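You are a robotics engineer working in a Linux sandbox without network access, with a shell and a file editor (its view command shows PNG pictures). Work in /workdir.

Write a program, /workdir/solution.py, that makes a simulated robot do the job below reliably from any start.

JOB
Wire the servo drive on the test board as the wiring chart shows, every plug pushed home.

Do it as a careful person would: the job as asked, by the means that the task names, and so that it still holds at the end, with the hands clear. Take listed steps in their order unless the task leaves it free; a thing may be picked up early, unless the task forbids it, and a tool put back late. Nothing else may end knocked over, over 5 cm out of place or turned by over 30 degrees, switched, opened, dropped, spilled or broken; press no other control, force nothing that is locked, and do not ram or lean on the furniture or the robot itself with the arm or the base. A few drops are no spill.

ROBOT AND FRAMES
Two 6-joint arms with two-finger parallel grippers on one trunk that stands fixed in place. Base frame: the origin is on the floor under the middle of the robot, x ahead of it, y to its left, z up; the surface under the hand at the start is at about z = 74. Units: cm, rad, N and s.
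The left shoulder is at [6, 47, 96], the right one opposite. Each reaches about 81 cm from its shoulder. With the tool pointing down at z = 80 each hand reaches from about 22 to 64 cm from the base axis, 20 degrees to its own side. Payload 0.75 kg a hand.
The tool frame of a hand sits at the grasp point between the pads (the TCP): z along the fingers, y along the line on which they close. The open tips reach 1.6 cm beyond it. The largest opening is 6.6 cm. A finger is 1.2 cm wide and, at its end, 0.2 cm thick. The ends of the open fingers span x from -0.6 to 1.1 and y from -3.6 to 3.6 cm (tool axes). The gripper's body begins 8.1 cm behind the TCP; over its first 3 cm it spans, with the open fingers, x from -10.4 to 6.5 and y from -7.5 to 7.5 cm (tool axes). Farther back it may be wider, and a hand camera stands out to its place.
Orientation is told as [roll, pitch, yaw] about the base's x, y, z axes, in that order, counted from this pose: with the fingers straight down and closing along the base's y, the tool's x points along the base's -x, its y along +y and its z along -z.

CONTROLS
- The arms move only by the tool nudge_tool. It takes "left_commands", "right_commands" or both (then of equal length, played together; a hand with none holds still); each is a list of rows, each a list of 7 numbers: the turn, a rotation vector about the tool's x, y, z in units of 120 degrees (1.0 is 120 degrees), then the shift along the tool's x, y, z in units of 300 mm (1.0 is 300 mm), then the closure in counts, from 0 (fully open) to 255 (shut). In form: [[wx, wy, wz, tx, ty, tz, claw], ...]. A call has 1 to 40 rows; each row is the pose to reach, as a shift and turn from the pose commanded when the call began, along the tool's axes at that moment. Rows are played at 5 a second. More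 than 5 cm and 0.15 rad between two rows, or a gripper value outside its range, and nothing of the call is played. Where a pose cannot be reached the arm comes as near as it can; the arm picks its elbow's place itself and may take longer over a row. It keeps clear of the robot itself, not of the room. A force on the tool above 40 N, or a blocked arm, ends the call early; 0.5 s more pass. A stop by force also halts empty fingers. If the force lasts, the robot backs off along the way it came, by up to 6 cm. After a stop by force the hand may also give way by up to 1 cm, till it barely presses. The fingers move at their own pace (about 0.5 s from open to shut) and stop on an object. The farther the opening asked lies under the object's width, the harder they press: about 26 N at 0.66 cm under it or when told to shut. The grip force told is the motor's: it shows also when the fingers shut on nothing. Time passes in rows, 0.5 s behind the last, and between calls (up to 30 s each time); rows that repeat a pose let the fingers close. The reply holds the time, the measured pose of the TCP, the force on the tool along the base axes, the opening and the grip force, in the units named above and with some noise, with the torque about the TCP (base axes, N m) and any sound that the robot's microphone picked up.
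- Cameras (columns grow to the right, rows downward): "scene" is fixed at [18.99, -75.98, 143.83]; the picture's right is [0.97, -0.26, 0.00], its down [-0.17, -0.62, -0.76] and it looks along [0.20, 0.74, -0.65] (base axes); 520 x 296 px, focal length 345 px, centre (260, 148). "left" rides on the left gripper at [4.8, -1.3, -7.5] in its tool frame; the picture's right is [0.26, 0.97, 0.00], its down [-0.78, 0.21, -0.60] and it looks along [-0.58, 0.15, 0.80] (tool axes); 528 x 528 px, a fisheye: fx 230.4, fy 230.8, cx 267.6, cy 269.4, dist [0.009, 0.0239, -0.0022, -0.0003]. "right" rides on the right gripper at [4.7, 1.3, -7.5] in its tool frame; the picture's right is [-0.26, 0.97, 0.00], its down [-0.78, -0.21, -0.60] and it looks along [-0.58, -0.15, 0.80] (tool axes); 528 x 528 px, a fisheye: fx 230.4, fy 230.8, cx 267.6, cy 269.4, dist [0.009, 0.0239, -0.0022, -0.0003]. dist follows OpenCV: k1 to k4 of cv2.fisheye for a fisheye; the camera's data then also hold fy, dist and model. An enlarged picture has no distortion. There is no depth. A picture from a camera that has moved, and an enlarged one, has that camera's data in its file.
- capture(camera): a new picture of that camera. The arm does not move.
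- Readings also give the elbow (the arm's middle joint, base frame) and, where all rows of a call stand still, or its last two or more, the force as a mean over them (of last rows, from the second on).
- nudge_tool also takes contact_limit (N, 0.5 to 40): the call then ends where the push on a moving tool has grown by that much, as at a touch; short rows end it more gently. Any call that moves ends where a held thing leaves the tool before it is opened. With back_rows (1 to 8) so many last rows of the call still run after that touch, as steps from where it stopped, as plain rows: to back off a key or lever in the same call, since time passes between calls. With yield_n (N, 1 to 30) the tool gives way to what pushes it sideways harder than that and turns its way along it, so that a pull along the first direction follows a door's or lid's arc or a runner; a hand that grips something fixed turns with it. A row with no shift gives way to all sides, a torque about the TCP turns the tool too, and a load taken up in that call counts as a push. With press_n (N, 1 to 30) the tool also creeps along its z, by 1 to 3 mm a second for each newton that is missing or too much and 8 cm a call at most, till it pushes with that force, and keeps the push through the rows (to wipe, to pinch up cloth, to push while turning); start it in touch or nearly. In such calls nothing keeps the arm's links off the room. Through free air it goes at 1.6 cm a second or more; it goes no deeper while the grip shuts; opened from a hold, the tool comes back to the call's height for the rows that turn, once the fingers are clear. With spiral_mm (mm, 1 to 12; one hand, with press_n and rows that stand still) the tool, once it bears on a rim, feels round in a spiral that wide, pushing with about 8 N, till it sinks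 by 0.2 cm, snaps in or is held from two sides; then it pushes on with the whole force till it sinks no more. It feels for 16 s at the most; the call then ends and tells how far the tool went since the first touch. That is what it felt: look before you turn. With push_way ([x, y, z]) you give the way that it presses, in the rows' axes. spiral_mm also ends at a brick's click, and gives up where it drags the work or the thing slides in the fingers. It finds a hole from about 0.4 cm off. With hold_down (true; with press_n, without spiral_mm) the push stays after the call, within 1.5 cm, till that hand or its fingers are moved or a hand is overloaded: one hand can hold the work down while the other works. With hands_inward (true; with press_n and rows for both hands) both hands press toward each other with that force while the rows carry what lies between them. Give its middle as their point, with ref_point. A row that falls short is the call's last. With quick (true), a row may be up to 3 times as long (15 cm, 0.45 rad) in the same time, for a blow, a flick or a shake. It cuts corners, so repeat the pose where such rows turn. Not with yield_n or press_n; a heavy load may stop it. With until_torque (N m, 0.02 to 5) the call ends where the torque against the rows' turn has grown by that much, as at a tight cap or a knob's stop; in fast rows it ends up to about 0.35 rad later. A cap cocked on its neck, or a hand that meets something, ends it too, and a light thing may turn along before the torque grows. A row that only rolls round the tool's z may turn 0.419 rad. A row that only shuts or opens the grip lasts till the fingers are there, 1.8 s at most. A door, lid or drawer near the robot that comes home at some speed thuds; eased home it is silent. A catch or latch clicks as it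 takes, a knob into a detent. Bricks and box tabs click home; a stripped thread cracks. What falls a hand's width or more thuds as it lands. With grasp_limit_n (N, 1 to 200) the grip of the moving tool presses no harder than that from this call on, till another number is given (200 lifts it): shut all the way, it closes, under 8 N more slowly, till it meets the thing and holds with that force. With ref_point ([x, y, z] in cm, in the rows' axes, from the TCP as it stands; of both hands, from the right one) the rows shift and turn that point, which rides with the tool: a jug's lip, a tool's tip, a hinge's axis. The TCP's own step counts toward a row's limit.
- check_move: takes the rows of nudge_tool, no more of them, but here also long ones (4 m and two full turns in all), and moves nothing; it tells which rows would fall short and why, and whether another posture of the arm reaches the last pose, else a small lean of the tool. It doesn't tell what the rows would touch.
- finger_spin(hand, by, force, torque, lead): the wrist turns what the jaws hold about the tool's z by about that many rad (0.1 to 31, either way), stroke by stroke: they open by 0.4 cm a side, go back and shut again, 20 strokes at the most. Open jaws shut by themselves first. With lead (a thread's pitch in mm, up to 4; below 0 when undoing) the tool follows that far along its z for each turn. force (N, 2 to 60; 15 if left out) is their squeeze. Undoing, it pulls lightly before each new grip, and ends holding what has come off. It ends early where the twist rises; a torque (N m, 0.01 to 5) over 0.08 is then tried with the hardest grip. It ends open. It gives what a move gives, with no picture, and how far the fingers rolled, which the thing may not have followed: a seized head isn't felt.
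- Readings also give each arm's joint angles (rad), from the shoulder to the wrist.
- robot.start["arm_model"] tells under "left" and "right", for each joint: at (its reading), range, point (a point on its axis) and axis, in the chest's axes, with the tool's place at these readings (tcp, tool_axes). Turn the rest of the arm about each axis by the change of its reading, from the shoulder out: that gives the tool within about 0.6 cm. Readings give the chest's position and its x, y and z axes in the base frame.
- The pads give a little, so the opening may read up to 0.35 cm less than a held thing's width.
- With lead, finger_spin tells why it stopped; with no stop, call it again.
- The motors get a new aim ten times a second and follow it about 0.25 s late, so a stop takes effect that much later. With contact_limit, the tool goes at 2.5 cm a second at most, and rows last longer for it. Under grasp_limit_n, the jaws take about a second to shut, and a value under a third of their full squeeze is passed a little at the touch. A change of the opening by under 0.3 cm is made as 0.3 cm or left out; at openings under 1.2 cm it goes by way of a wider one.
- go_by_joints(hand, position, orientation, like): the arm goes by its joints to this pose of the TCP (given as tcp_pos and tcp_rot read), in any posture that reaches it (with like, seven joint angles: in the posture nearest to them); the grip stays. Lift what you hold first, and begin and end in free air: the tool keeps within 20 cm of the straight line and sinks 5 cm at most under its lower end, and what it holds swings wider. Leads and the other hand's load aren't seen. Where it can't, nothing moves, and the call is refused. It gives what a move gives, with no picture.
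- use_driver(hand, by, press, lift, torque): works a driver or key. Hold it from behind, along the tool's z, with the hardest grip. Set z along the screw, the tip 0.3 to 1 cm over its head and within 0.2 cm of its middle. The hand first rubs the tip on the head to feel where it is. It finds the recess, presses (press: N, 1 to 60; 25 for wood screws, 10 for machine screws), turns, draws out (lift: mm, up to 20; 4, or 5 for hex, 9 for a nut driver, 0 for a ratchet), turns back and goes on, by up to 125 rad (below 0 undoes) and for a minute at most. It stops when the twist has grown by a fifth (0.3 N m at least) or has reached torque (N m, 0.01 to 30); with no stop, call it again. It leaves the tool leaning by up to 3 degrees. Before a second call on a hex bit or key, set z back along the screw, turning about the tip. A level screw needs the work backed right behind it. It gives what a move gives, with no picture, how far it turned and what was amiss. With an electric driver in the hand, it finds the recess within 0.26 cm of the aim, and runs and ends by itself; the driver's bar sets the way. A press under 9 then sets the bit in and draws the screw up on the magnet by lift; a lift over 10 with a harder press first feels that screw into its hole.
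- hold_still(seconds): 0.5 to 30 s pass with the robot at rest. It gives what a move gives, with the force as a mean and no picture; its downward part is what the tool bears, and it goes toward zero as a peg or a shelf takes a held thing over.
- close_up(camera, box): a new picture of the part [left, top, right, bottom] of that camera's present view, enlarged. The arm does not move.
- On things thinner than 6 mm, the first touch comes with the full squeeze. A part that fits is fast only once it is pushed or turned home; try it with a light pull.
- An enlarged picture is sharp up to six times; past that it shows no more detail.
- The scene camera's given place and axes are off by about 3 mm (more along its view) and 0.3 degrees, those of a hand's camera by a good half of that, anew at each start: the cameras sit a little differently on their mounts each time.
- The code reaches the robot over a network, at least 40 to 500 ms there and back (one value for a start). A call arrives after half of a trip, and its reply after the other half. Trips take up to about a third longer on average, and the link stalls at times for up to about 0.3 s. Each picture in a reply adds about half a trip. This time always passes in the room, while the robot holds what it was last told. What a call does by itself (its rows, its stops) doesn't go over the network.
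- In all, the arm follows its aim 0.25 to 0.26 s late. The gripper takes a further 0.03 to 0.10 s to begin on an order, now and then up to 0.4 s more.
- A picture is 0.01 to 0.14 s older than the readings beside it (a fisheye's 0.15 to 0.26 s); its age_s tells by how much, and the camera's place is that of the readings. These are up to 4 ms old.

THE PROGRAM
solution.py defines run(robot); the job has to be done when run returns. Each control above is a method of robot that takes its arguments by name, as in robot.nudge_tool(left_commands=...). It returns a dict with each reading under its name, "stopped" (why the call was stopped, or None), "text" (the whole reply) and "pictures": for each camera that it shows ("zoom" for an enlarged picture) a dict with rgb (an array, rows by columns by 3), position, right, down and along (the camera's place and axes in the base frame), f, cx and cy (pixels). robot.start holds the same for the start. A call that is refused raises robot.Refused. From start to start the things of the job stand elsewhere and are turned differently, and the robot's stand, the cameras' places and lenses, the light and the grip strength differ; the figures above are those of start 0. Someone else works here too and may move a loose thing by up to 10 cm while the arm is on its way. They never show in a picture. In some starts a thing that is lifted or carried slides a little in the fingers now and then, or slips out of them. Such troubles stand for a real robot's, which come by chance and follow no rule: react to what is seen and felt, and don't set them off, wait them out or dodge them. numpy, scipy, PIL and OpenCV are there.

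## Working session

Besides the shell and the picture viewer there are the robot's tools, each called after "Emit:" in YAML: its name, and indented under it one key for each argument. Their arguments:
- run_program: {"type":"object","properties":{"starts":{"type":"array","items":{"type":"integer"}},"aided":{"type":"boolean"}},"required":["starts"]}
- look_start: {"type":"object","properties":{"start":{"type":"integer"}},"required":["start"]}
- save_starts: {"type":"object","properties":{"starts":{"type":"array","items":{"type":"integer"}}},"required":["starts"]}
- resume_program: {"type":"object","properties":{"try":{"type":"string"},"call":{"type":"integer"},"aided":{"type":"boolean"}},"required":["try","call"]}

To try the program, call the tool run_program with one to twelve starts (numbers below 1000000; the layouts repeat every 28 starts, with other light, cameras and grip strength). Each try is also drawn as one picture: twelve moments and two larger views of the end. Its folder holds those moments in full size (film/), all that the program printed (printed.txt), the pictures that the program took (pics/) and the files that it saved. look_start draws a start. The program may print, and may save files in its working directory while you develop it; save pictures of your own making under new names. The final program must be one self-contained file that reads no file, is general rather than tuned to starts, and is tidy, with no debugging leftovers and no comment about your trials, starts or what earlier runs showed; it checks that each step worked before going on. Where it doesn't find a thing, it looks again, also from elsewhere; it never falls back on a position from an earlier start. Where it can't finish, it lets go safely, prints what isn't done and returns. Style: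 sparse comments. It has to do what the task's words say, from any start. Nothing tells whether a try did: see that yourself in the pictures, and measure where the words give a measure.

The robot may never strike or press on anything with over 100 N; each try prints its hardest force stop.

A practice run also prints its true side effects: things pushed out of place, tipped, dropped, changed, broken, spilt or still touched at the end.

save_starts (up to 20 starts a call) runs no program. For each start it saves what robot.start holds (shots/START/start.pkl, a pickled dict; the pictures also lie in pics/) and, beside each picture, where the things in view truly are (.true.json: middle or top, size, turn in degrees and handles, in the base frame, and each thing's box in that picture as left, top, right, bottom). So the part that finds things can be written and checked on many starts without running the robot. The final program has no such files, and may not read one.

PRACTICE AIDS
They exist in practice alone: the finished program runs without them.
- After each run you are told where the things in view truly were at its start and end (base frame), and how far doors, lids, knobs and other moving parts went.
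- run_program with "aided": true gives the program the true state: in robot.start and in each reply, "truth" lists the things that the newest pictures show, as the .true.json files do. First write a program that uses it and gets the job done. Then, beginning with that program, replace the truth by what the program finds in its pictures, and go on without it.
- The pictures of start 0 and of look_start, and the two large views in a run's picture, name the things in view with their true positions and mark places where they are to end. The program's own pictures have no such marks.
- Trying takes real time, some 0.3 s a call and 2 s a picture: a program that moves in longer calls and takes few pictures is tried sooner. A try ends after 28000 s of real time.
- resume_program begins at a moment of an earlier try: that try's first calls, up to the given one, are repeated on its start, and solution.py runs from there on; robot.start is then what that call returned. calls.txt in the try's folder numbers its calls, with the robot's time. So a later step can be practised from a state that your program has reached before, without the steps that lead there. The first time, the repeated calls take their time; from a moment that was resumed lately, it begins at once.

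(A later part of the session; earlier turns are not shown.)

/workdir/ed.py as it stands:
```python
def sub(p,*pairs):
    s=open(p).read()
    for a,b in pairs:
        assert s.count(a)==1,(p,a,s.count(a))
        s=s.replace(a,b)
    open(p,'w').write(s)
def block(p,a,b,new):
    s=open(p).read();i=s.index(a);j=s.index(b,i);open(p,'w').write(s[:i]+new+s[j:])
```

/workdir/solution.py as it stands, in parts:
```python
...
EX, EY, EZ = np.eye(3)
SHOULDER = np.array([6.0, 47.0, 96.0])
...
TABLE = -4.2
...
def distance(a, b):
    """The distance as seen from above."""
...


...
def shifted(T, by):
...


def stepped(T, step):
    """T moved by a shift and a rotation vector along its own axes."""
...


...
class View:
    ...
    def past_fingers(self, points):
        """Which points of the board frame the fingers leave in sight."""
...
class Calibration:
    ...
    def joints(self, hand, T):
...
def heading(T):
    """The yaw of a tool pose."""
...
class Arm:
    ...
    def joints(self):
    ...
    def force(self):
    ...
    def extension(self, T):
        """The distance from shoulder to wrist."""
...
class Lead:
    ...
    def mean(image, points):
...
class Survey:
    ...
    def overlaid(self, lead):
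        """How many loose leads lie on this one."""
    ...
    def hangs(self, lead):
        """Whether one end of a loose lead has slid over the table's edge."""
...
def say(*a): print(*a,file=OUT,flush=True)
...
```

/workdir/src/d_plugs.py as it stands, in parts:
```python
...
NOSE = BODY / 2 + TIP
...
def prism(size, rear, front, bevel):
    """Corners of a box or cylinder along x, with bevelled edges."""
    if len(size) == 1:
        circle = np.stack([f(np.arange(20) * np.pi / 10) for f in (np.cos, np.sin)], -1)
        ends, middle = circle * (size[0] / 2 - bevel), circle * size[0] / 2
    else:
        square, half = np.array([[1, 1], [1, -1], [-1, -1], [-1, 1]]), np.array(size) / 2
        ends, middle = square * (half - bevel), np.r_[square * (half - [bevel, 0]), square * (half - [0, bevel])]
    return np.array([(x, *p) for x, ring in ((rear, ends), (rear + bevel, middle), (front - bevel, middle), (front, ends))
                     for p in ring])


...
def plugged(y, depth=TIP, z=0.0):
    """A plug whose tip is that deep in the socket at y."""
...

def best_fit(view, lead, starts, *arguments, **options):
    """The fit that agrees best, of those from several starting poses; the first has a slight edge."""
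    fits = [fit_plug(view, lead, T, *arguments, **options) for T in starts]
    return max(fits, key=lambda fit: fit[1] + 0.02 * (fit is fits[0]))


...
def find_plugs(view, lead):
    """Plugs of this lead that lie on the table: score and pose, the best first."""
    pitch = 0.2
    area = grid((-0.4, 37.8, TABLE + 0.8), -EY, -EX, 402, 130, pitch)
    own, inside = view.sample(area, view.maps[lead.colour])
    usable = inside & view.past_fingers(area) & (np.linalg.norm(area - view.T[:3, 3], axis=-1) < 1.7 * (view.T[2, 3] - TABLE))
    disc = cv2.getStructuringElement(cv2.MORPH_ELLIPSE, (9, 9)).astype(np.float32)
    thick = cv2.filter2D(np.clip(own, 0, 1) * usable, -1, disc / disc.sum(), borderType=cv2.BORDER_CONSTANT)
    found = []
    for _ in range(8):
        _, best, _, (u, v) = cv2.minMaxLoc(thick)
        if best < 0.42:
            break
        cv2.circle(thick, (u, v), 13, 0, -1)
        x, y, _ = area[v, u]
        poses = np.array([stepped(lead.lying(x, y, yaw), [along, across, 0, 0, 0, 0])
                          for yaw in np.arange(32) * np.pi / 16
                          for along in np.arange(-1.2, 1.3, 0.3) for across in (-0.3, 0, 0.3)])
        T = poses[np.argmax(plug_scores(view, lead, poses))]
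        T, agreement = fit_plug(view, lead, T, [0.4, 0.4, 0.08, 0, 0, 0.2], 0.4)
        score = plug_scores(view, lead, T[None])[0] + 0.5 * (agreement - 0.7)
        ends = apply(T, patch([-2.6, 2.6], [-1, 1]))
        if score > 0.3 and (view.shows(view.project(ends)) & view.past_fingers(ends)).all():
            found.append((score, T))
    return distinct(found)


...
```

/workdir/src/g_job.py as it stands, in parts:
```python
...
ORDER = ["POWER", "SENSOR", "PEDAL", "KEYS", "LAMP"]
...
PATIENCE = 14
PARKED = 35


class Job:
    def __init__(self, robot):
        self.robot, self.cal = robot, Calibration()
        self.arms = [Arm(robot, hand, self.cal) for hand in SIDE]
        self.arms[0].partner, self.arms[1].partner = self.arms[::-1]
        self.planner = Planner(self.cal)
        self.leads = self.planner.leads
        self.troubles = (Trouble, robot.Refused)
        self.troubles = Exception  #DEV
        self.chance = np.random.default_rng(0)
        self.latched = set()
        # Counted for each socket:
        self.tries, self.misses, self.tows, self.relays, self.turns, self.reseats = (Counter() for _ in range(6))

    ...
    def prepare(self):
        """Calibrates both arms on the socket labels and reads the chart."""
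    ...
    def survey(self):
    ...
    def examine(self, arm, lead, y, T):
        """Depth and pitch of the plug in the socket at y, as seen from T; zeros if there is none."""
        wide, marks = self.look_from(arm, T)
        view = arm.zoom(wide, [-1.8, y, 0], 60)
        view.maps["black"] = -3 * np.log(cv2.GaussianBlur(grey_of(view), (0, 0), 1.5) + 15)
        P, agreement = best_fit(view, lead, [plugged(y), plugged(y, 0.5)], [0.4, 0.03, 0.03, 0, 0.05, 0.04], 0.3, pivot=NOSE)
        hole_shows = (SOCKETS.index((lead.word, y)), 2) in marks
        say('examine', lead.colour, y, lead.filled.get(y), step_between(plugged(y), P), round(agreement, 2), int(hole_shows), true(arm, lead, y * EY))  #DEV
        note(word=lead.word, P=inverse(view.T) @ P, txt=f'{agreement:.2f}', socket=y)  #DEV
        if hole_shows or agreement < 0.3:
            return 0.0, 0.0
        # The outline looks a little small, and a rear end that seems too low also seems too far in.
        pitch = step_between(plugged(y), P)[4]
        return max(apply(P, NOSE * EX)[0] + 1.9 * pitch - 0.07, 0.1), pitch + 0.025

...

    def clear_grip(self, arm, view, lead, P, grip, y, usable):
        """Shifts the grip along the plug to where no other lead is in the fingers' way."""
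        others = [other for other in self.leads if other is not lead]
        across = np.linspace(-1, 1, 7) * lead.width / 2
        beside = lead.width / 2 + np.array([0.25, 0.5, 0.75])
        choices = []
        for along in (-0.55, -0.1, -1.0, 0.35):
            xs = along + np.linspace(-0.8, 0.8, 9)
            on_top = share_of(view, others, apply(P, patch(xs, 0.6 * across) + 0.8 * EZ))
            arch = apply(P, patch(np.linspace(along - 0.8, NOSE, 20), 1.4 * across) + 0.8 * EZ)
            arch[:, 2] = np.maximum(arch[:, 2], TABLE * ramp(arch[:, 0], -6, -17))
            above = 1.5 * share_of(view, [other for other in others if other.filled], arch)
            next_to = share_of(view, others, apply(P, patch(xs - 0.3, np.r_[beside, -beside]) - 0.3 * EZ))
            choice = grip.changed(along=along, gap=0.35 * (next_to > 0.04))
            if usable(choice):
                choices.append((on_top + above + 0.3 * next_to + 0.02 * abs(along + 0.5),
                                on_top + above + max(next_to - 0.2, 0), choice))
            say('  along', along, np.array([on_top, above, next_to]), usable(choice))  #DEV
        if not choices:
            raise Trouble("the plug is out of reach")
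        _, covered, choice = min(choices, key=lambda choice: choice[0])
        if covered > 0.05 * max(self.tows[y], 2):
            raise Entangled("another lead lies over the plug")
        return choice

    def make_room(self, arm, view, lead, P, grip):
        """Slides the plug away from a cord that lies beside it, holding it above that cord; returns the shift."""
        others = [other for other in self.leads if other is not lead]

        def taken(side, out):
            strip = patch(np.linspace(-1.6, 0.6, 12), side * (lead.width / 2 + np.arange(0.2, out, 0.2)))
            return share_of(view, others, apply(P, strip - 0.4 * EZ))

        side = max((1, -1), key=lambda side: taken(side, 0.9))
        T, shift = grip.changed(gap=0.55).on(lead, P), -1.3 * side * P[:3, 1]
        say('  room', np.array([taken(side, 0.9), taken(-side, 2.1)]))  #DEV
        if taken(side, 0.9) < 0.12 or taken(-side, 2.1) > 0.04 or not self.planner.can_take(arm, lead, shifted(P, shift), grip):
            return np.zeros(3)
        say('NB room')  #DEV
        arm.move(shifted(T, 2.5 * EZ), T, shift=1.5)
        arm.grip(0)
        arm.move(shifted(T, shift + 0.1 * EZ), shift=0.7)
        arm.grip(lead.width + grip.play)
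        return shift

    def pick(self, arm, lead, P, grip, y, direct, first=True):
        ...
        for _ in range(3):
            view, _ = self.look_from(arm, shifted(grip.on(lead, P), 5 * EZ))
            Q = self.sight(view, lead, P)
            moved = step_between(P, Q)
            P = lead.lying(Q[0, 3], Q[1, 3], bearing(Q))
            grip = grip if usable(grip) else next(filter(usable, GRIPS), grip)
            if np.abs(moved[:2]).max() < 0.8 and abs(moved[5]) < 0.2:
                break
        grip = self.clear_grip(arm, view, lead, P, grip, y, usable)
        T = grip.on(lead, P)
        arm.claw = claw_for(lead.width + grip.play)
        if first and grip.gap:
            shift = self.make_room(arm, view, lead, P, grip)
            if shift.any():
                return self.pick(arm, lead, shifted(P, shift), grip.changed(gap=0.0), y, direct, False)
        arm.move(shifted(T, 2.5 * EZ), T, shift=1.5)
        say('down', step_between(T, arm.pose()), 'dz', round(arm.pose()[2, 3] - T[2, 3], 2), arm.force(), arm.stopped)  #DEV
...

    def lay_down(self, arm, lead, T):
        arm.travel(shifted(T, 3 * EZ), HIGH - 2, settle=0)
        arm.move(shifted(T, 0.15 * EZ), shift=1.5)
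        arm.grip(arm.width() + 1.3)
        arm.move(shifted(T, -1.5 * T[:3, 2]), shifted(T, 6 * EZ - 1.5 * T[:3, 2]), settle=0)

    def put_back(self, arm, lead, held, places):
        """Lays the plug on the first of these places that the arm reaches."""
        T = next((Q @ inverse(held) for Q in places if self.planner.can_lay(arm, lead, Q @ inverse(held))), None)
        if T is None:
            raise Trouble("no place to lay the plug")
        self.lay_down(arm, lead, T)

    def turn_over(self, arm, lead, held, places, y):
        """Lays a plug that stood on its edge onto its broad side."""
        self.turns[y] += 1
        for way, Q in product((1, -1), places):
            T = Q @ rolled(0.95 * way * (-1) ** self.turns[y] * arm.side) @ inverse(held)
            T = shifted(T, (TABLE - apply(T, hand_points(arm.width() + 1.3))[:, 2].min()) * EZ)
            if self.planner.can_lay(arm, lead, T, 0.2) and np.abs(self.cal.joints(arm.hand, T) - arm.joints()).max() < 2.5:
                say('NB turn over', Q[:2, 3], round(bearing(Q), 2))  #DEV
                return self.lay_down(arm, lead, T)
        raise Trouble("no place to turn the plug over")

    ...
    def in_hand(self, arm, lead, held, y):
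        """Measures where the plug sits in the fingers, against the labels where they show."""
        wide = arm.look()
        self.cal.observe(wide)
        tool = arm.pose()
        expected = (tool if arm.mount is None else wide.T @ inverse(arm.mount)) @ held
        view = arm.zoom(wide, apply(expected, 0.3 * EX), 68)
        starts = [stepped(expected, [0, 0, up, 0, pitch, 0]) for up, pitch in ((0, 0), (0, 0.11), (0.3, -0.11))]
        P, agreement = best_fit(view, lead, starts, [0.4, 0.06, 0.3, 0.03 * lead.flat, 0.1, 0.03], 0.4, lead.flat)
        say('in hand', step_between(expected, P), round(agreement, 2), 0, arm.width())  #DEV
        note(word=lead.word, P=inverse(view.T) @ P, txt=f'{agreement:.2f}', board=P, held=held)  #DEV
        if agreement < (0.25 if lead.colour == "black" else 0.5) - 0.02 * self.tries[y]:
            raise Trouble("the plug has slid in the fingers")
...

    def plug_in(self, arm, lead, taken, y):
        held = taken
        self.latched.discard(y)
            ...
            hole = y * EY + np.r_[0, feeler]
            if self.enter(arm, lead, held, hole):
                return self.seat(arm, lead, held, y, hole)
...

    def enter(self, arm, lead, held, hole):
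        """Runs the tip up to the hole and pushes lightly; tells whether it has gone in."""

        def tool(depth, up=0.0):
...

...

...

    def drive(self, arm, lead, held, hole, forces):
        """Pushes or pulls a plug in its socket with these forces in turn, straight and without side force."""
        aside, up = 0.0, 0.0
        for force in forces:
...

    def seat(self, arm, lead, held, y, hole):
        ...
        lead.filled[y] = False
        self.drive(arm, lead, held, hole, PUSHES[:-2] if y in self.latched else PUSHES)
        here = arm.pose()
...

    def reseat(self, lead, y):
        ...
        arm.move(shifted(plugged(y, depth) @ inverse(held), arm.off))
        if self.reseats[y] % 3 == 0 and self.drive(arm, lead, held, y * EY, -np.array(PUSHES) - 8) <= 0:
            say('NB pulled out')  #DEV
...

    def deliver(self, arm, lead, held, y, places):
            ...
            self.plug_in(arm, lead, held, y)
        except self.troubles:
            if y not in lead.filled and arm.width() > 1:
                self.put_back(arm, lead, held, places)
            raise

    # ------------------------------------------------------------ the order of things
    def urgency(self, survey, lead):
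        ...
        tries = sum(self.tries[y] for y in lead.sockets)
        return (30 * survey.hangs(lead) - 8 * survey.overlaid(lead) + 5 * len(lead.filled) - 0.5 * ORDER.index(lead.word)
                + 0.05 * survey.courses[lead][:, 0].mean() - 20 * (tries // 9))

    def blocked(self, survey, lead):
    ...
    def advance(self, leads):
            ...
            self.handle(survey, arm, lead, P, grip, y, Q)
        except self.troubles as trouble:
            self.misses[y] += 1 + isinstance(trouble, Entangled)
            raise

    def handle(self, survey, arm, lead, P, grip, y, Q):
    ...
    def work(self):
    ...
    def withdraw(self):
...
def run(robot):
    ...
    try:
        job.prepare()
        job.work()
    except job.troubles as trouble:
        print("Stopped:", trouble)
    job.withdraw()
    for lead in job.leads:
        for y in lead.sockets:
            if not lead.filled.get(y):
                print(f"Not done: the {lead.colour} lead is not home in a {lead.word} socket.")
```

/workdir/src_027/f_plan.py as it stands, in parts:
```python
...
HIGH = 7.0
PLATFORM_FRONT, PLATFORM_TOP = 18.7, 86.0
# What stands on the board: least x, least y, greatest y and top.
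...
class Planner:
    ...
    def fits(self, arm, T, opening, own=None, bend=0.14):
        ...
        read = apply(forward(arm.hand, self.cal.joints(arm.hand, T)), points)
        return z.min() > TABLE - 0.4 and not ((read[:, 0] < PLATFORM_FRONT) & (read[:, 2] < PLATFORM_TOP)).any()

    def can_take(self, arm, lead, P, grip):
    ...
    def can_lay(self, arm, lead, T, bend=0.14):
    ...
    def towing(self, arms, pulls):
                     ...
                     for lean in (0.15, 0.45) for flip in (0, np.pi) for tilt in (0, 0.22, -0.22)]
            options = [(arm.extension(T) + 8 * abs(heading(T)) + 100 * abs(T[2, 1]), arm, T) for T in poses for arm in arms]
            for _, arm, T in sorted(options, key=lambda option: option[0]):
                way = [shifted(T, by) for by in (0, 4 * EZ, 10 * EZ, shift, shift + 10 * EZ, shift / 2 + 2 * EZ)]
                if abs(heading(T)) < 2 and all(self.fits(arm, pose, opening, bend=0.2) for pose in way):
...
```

```bash
cd /workdir && cp -r src src_028 && python3 - <<'E'
from ed import *
sub('src/f_plan.py',
('PLATFORM_FRONT, PLATFORM_TOP = 18.7, 86.0','PLATFORM_FRONT, PLATFORM_TOP, MOUNT_RADIUS = 18.7, 86.0, 12.3'),
('''        return z.min() > TABLE - 0.4 and not ((read[:, 0] < PLATFORM_FRONT) & (read[:, 2] < PLATFORM_TOP)).any()
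''','''        if ((read[:, 0] < PLATFORM_FRONT) & (read[:, 2] < PLATFORM_TOP)).any():
            return False
        return z.min() > TABLE - 0.4 and distance(read, SHOULDER * [1, arm.side, 1]).min() > MOUNT_RADIUS
'''),
('''            options = [(arm.extension(T) + 8 * abs(heading(T)) + 100 * abs(T[2, 1]), arm, T) for T in poses for arm in arms]
''','''            options = [(arm.extension(T) + 8 * abs(heading(T)) + 100 * abs(T[2, 1]), arm, T)
                       for T in poses for arm in arms]
'''))
sub('src/d_plugs.py',
('''    return np.array([(x, *p) for x, ring in ((rear, ends), (rear + bevel, middle), (front - bevel, middle), (front, ends))
                     for p in ring])
''','''    rings = ((rear, ends), (rear + bevel, middle), (front - bevel, middle), (front, ends))
    return np.array([(x, *p) for x, ring in rings for p in ring])
'''),
('''    usable = inside & view.past_fingers(area) & (np.linalg.norm(area - view.T[:3, 3], axis=-1) < 1.7 * (view.T[2, 3] - TABLE))
''','''    steep = np.linalg.norm(area - view.T[:3, 3], axis=-1) < 1.7 * (view.T[2, 3] - TABLE)
    usable = inside & steep & view.past_fingers(area)
'''))
sub('src/g_job.py',
('def clear_grip(self, arm, view,','def clear_grip(self, view,'),
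('self.clear_grip(arm, view,','self.clear_grip(view,'),
('def lay_down(self, arm, lead, T)','def lay_down(self, arm, T)'),
('        self.lay_down(arm, lead, T)','        self.lay_down(arm, T)'),
('return self.lay_down(arm, lead, T)','return self.lay_down(arm, T)'),
('self.enter(arm, lead, held, hole)','self.enter(arm, held, hole)'),
('''    def enter(self, arm, lead, held, hole):
        """Runs the tip up to the hole and pushes lightly; tells whether it has gone in."""
''','''    def enter(self, arm, held, hole):
        """Runs the tip up to the hole and pushes lightly; tells whether it has gone in."""
        lead = min(self.leads, key=lambda l: np.abs(np.array(l.sockets) - hole[1]).min())  #DEV
'''),
('''    def drive(self, arm, lead, held, hole, forces):
        """Pushes or pulls a plug in its socket with these forces in turn, straight and without side force."""
''','''    def drive(self, arm, held, hole, forces):
        """Pushes or pulls a plug in its socket with these forces in turn, straight and without side force."""
        lead = min(self.leads, key=lambda l: np.abs(np.array(l.sockets) - hole[1]).min())  #DEV
'''),
('self.drive(arm, lead, held, hole,','self.drive(arm, held, hole,'),
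('self.drive(arm, lead, held, y * EY,','self.drive(arm, held, y * EY,'),
('''        P, agreement = best_fit(view, lead, [plugged(y), plugged(y, 0.5)], [0.4, 0.03, 0.03, 0, 0.05, 0.04], 0.3, pivot=NOSE)
''','''        guesses = [plugged(y), plugged(y, 0.5)]
        P, agreement = best_fit(view, lead, guesses, [0.4, 0.03, 0.03, 0, 0.05, 0.04], 0.3, pivot=NOSE)
'''),
('''        starts = [stepped(expected''','''        guesses = [stepped(expected'''),
('best_fit(view, lead, starts, [0.4, 0.06','best_fit(view, lead, guesses, [0.4, 0.06'),
('''        if taken(side, 0.9) < 0.12 or taken(-side, 2.1) > 0.04 or not self.planner.can_take(arm, lead, shifted(P, shift), grip):
''','''        helps = taken(side, 0.9) > 0.12 and taken(-side, 2.1) < 0.04
        if not (helps and self.planner.can_take(arm, lead, shifted(P, shift), grip)):
'''),
('''            if self.planner.can_lay(arm, lead, T, 0.2) and np.abs(self.cal.joints(arm.hand, T) - arm.joints()).max() < 2.5:
''','''            if (self.planner.can_lay(arm, lead, T, 0.2)
                    and np.abs(self.cal.joints(arm.hand, T) - arm.joints()).max() < 2.5):
'''),
('''            except self.troubles as trouble:
                say('TROUBLE', trouble, '' if isinstance(trouble, Trouble) else '\\n' + traceback.format_exc())  #DEV
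''','''            except self.troubles:
                trouble = __import__('sys').exc_info()[1]  #DEV
                say('TROUBLE', trouble, '' if isinstance(trouble, Trouble) else '\\n' + traceback.format_exc())  #DEV
'''),
('''        self.troubles = (Trouble, robot.Refused)
''','''        self.troubles = (Trouble, robot.Refused, *MISREADINGS)
'''),
('''PARKED = 35
''','''PARKED = 35
# What a fit raises on a picture that shows too little.
MISREADINGS = (ValueError, IndexError, np.linalg.LinAlgError, cv2.error)
'''))
sub('src/d_plugs.py',('def best_fit(view, lead, starts,','def best_fit(view, lead, guesses,'),('for T in starts]','for T in guesses]'),
('of those from several starting poses;','of those from several guessed poses;'))
E
python3 build.py && python3 lint.py; python3 -c "import solution"; grep -n -i "start\|trial\|debug\|print(\|open(\|truth" solution.py | cut -c1-150; grep -n "#" solution.py | cut -c1-140; python3 lo.py 028 | cut -c1-150
```

```text
undefined set()
1749 121 return (30 * survey.hangs(lead) - 8 * survey.overlaid(lead) 
1855 lines False
225:def socket_print(word):
235:PRINTS = {word: socket_print(word) for word in HOLES}
362:    def observe(self, view, start=None):
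364:        view.T = self.camera(view) if start is None else start
403:        return len(self.observe(view, start=inverse(self.board(pose)) @ view.read)) >= 8
406:        at = self.PART[hand].start + 6 + np.arange(3)
456:        self.lose_aim(robot.start)
463:        view, tool = View(robot.start["pictures"][hand], hand, None), read_pose(robot.start, hand)
862:    start = inverse(view.T) @ T
869:        return stepped(start, step)
1180:    def follow(self, lead, start, end=None, allowed=True):
1188:        places, source = self.AREA.reshape(-1, 3), index[self.cell(start)]
1849:        print("Stopped:", trouble)
1854:                print(f"Not done: the {lead.colour} lead is not home in a {lead.word} socket.")
22:WRIST = -19.97 * EZ  # in the tool's frame
30:# The lettering of the five labels, 84 x 28 pixels each.
51:# ---------------------------------------------------------------- geometry
155:# ---------------------------------------------------------------- pictures
220:# ---------------------------------------------------------------- the board
292:# How far a camera's pose strays from what the calibration explains.
410:# ---------------------------------------------------------------- arms
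653:# ---------------------------------------------------------------- outlines
725:# ---------------------------------------------------------------- plugs
728:# Width and height, or the diameter, of each plug's body and of its tip.
768:        self.span = 51.0 if word == "LAMP" else 37.5  # from the middle of one plug to that of the other
769:        self.filled = {}  # for each socket with a plug in it: whether that is home
848:        # Shadows and the floor beyond the table's edge are dark, too.
959:# ---------------------------------------------------------------- the chart
991:# ---------------------------------------------------------------- planning
995:# What stands on the board: least x, least y, greatest y and top.
1128:# ---------------------------------------------------------------- the table
1208:            # The lead lies in a closed loop, which is followed from the plug's rear.
1236:        # A plug is too wide to be hidden; it counts as lying under a cord that runs on unbroken.
1304:            # The cords are stiff: an end that the hand moves toward is shoved ahead.
1318:# ---------------------------------------------------------------- the job
1320:# Sideways and upward offsets (cm) with which a socket is tried, one after the other.
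1322:# Inner leads come before those whose loops would lie round them.
1328:# What a fit raises on a picture that shows too little.
1342:        # Counted for each socket:
1345:    # ------------------------------------------------------------ looking
1422:        # The outline looks a little small, and a rear end that seems too low also seems too far in.
1445:    # ------------------------------------------------------------ on the table
1630:    # ------------------------------------------------------------ at the sockets
1643:        # Seen from behind, a pitch looks larger than it is, and the tip higher and farther out.
1744:    # ------------------------------------------------------------ the order of things
028_start36 105 yellow  -0.55 [0.14 0.15 0. ]   -0.1 [0.16 0.17 0. ]   -1.0 [0.15 0.15 0. ]   0.35 [0.14 0.19 0. ] 
028_start37 326 black  -0.55 [0. 0.16 0.1 ]   -0.1 [0. 0.17 0. ]   -1.0 [0. 0.14 0.16]   0.35 [0. 0.21 0. ] 
028_start37 521 blue  -0.55 [0. 0.13 0.59]   -0.1 [0. 0.09 0.63]   -1.0 [0. 0.16 0.48]   0.35 [0. 0.04 0.59] 
028_start38 342 red  -0.55 [0.12 0.07 0.33]   -0.1 [0. 0.08 0.35]   -1.0 [0.3 0.06 0.2 ]   0.35 [0. 0.09 0.22] 
028_start39 76 yellow  -0.55 [0. 0.16 0.36]   -0.1 [0. 0.17 0.42]   -1.0 [0. 0.12 0.28]   0.35 [0. 0.16 0.46] 
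028_start40 285 black  -0.55 [0. 0.23 0. ]   -0.1 [0. 0.26 0. ]   -1.0 [0. 0.21 0. ]   0.35 [0. 0.3 0. ] 
028_start41 75 yellow  -0.55 [0. 0.13 0.21]   -0.1 [0. 0.14 0.28]   -1.0 [0. 0.12 0.14] X  0.35 [0.05 0.13 0.3 ] 
028_start43 187 yellow  -0.55 [0. 0. 0.59]   -0.1 [0. 0. 0.48]   -1.0 [0. 0. 0.7]   0.35 [0. 0. 0.34] 
028_start43 413 red  -0.55 [0. 0.36 0.32]   -0.1 [0.04 0.37 0.32]   -1.0 [0. 0.36 0.32]   0.35 [0.14 0.41 0.32] 
028_start44 393 blue  -0.55 [0.03 0.21 0.33]   -0.1 [0.12 0.17 0.39]   -1.0 [0. 0.2 0.27]   0.35 [0.2 0.17 0.37] 
028_start45 343 red  -0.55 [0. 0.18 0. ]   -0.1 [0.03 0.18 0. ]   -1.0 [0. 0.17 0.01] X  0.35 [0.14 0.22 0.03] 
028_start50 79 yellow  -0.55 [0.08 0.09 0.23]   -0.1 [0.14 0.08 0.18]   -1.0 [0.02 0.1 0.21]   0.35 [0.2 0.09 0.12] 
028_start51 122 black  -0.55 [0. 0.27 0. ]   -0.1 [0. 0.28 0. ] X  -1.0 [0. 0.24 0. ]   0.35 [0.07 0.32 0. ] X
028_start51 280 blue  -0.55 [0. 0.15 0.28]   -0.1 [0. 0.17 0.27]   -1.0 [0. 0.13 0.3 ]   0.35 [0. 0.18 0.25] 
028_start51 381 blue  -0.55 [0.05 0.24 0.29]   -0.1 [0.13 0.23 0.25]   -1.0 [0. 0.22 0.25]   0.35 [0.17 0.22 0.26] 
028_start51 426 blue  -0.55 [0. 0.19 0. ]   -0.1 [0. 0.21 0. ]   -1.0 [0. 0.18 0. ]   0.35 [0. 0.25 0. ] 
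```

View /workdir/v/a.png

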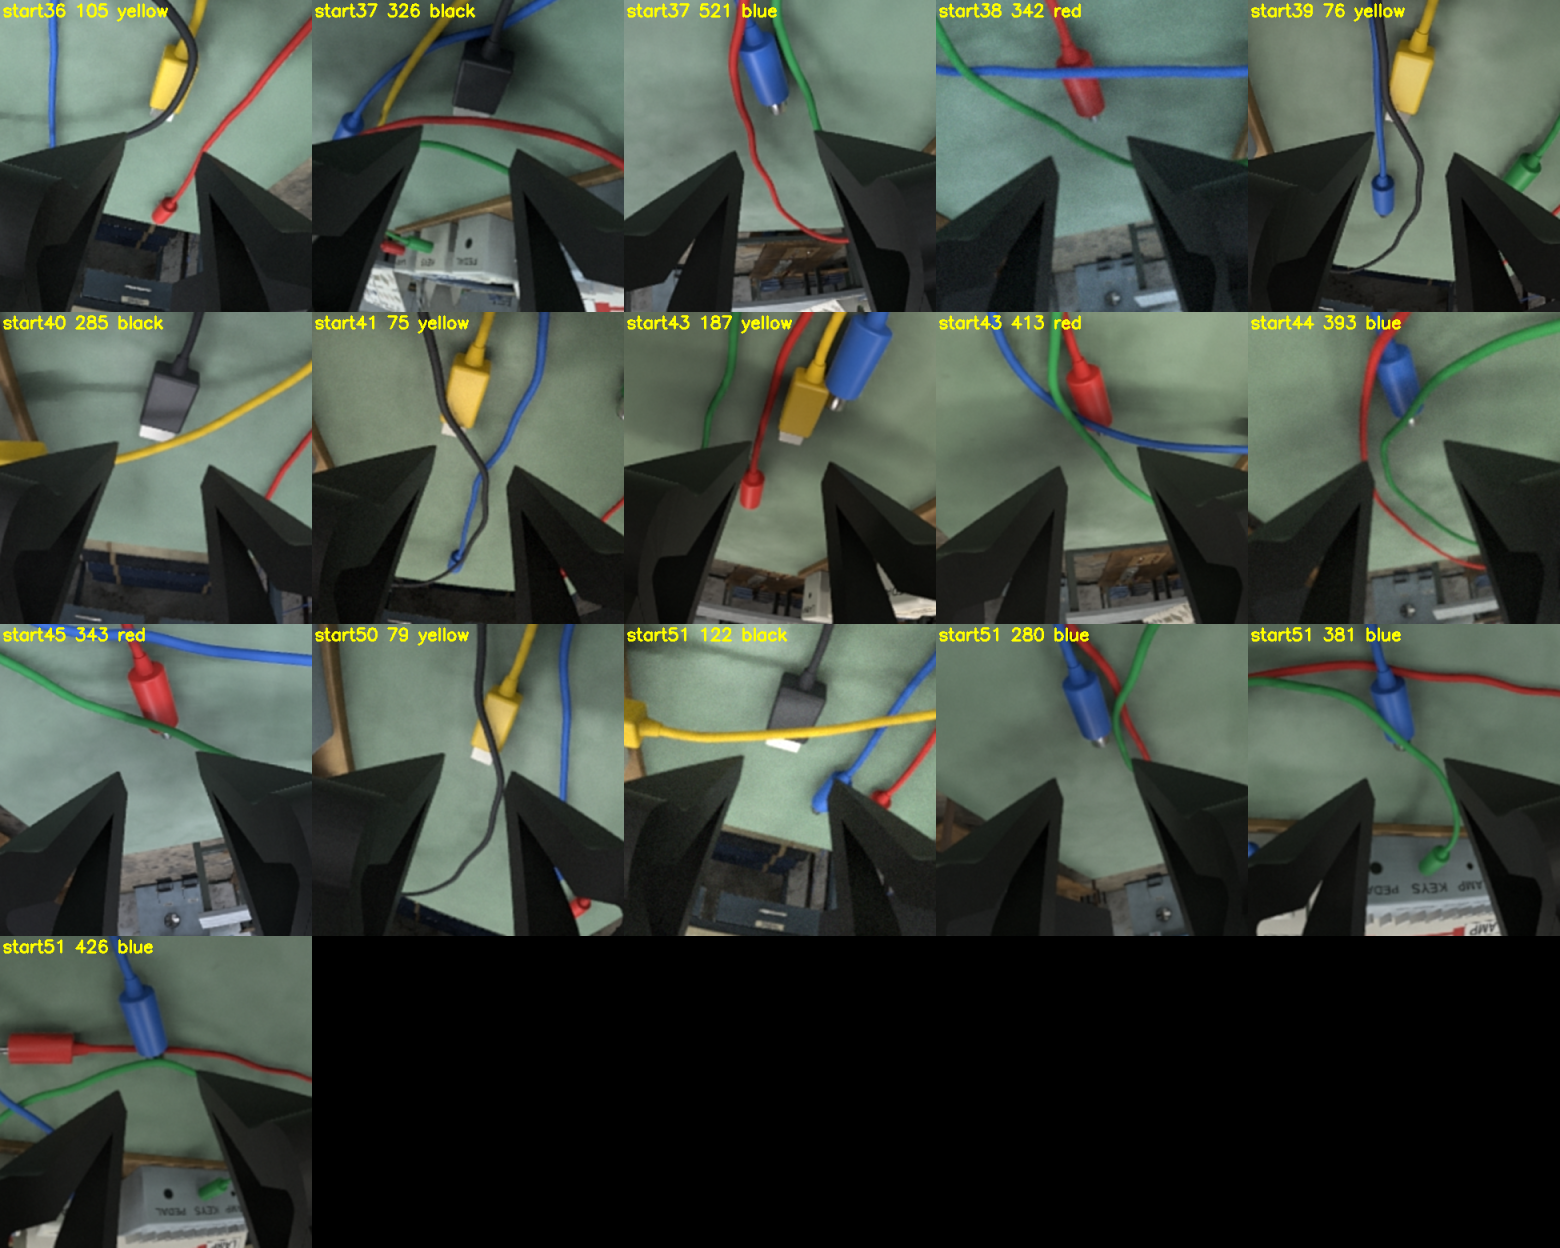

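```bash
cd /workdir && python3 - <<'E'
from ed import *
sub('src/g_job.py',
('''        return (30 * survey.hangs(lead) - 8 * survey.overlaid(lead) + 5 * len(lead.filled) - 0.5 * ORDER.index(lead.word)
                + 0.05 * survey.courses[lead][:, 0].mean() - 20 * (tries // 9))
''','''        return (30 * survey.hangs(lead) - 8 * survey.overlaid(lead) + 5 * len(lead.filled) - 20 * (tries // 9)
                - 0.5 * ORDER.index(lead.word) + 0.05 * survey.courses[lead][:, 0].mean())
'''),
('''        job.prepare()
        job.work()
    except job.troubles as trouble:
        print("Stopped:", trouble)
    job.withdraw()
''','''        job.prepare()
    except job.troubles as trouble:
        print(f"Not done: no lead is wired ({trouble}).")
    else:
        job.work()
    finally:
        job.withdraw()
'''))
E
python3 build.py && python3 lint.py && python3 -c "import solution" && tail -40 solution.py; ls runs/028_start36; sed -n '1,3p;44,52p' runs/028_start36/calls.txt | cut -c1-200; md5sum solution.py
```

```text
undefined set()
1857 lines False
                    self.reseat(lead, y)
                    return True
        leads = [lead for lead in self.leads if lead.free() and self.tries[lead.free()[0]] < PATIENCE]
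        if not leads:
            return not self.inspect()
        self.advance(leads)
        return True

    def work(self):
        for _ in range(90):
            try:
                if not self.step():
                    return
            except self.troubles:
                self.withdraw()

    def withdraw(self):
        for arm in self.arms:
            try:
                self.let_go(arm)
                arm.aim_known = False
                self.park(arm)
            except self.troubles:
                pass


def run(robot):
    job = Job(robot)
    try:
        job.prepare()
    except job.troubles as trouble:
        print(f"Not done: no lead is wired ({trouble}).")
    else:
        job.work()
    finally:
        job.withdraw()
    for lead in job.leads:
        for y in lead.sockets:
            if not lead.filled.get(y):
                print(f"Not done: the {lead.colour} lead is not home in a {lead.word} socket.")
calls.txt
film
film.png
log.pkl
o.txt
pics
points.pkl
printed.txt
solution.py
1 1.9 s go_by_joints
2 3.9 s go_by_joints
3 7.1 s nudge_tool
44 84.2 s nudge_tool
45 84.3 s capture
46 88.6 s nudge_tool
47 90.7 s nudge_tool
48 90.8 s capture
49 91.2 s close_up
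50 93.6 s nudge_tool
51 94.8 s nudge_tool
52 95.9 s nudge_tool
8b0fe0b4f754a76f38a03d660be48e7b  solution.py
```

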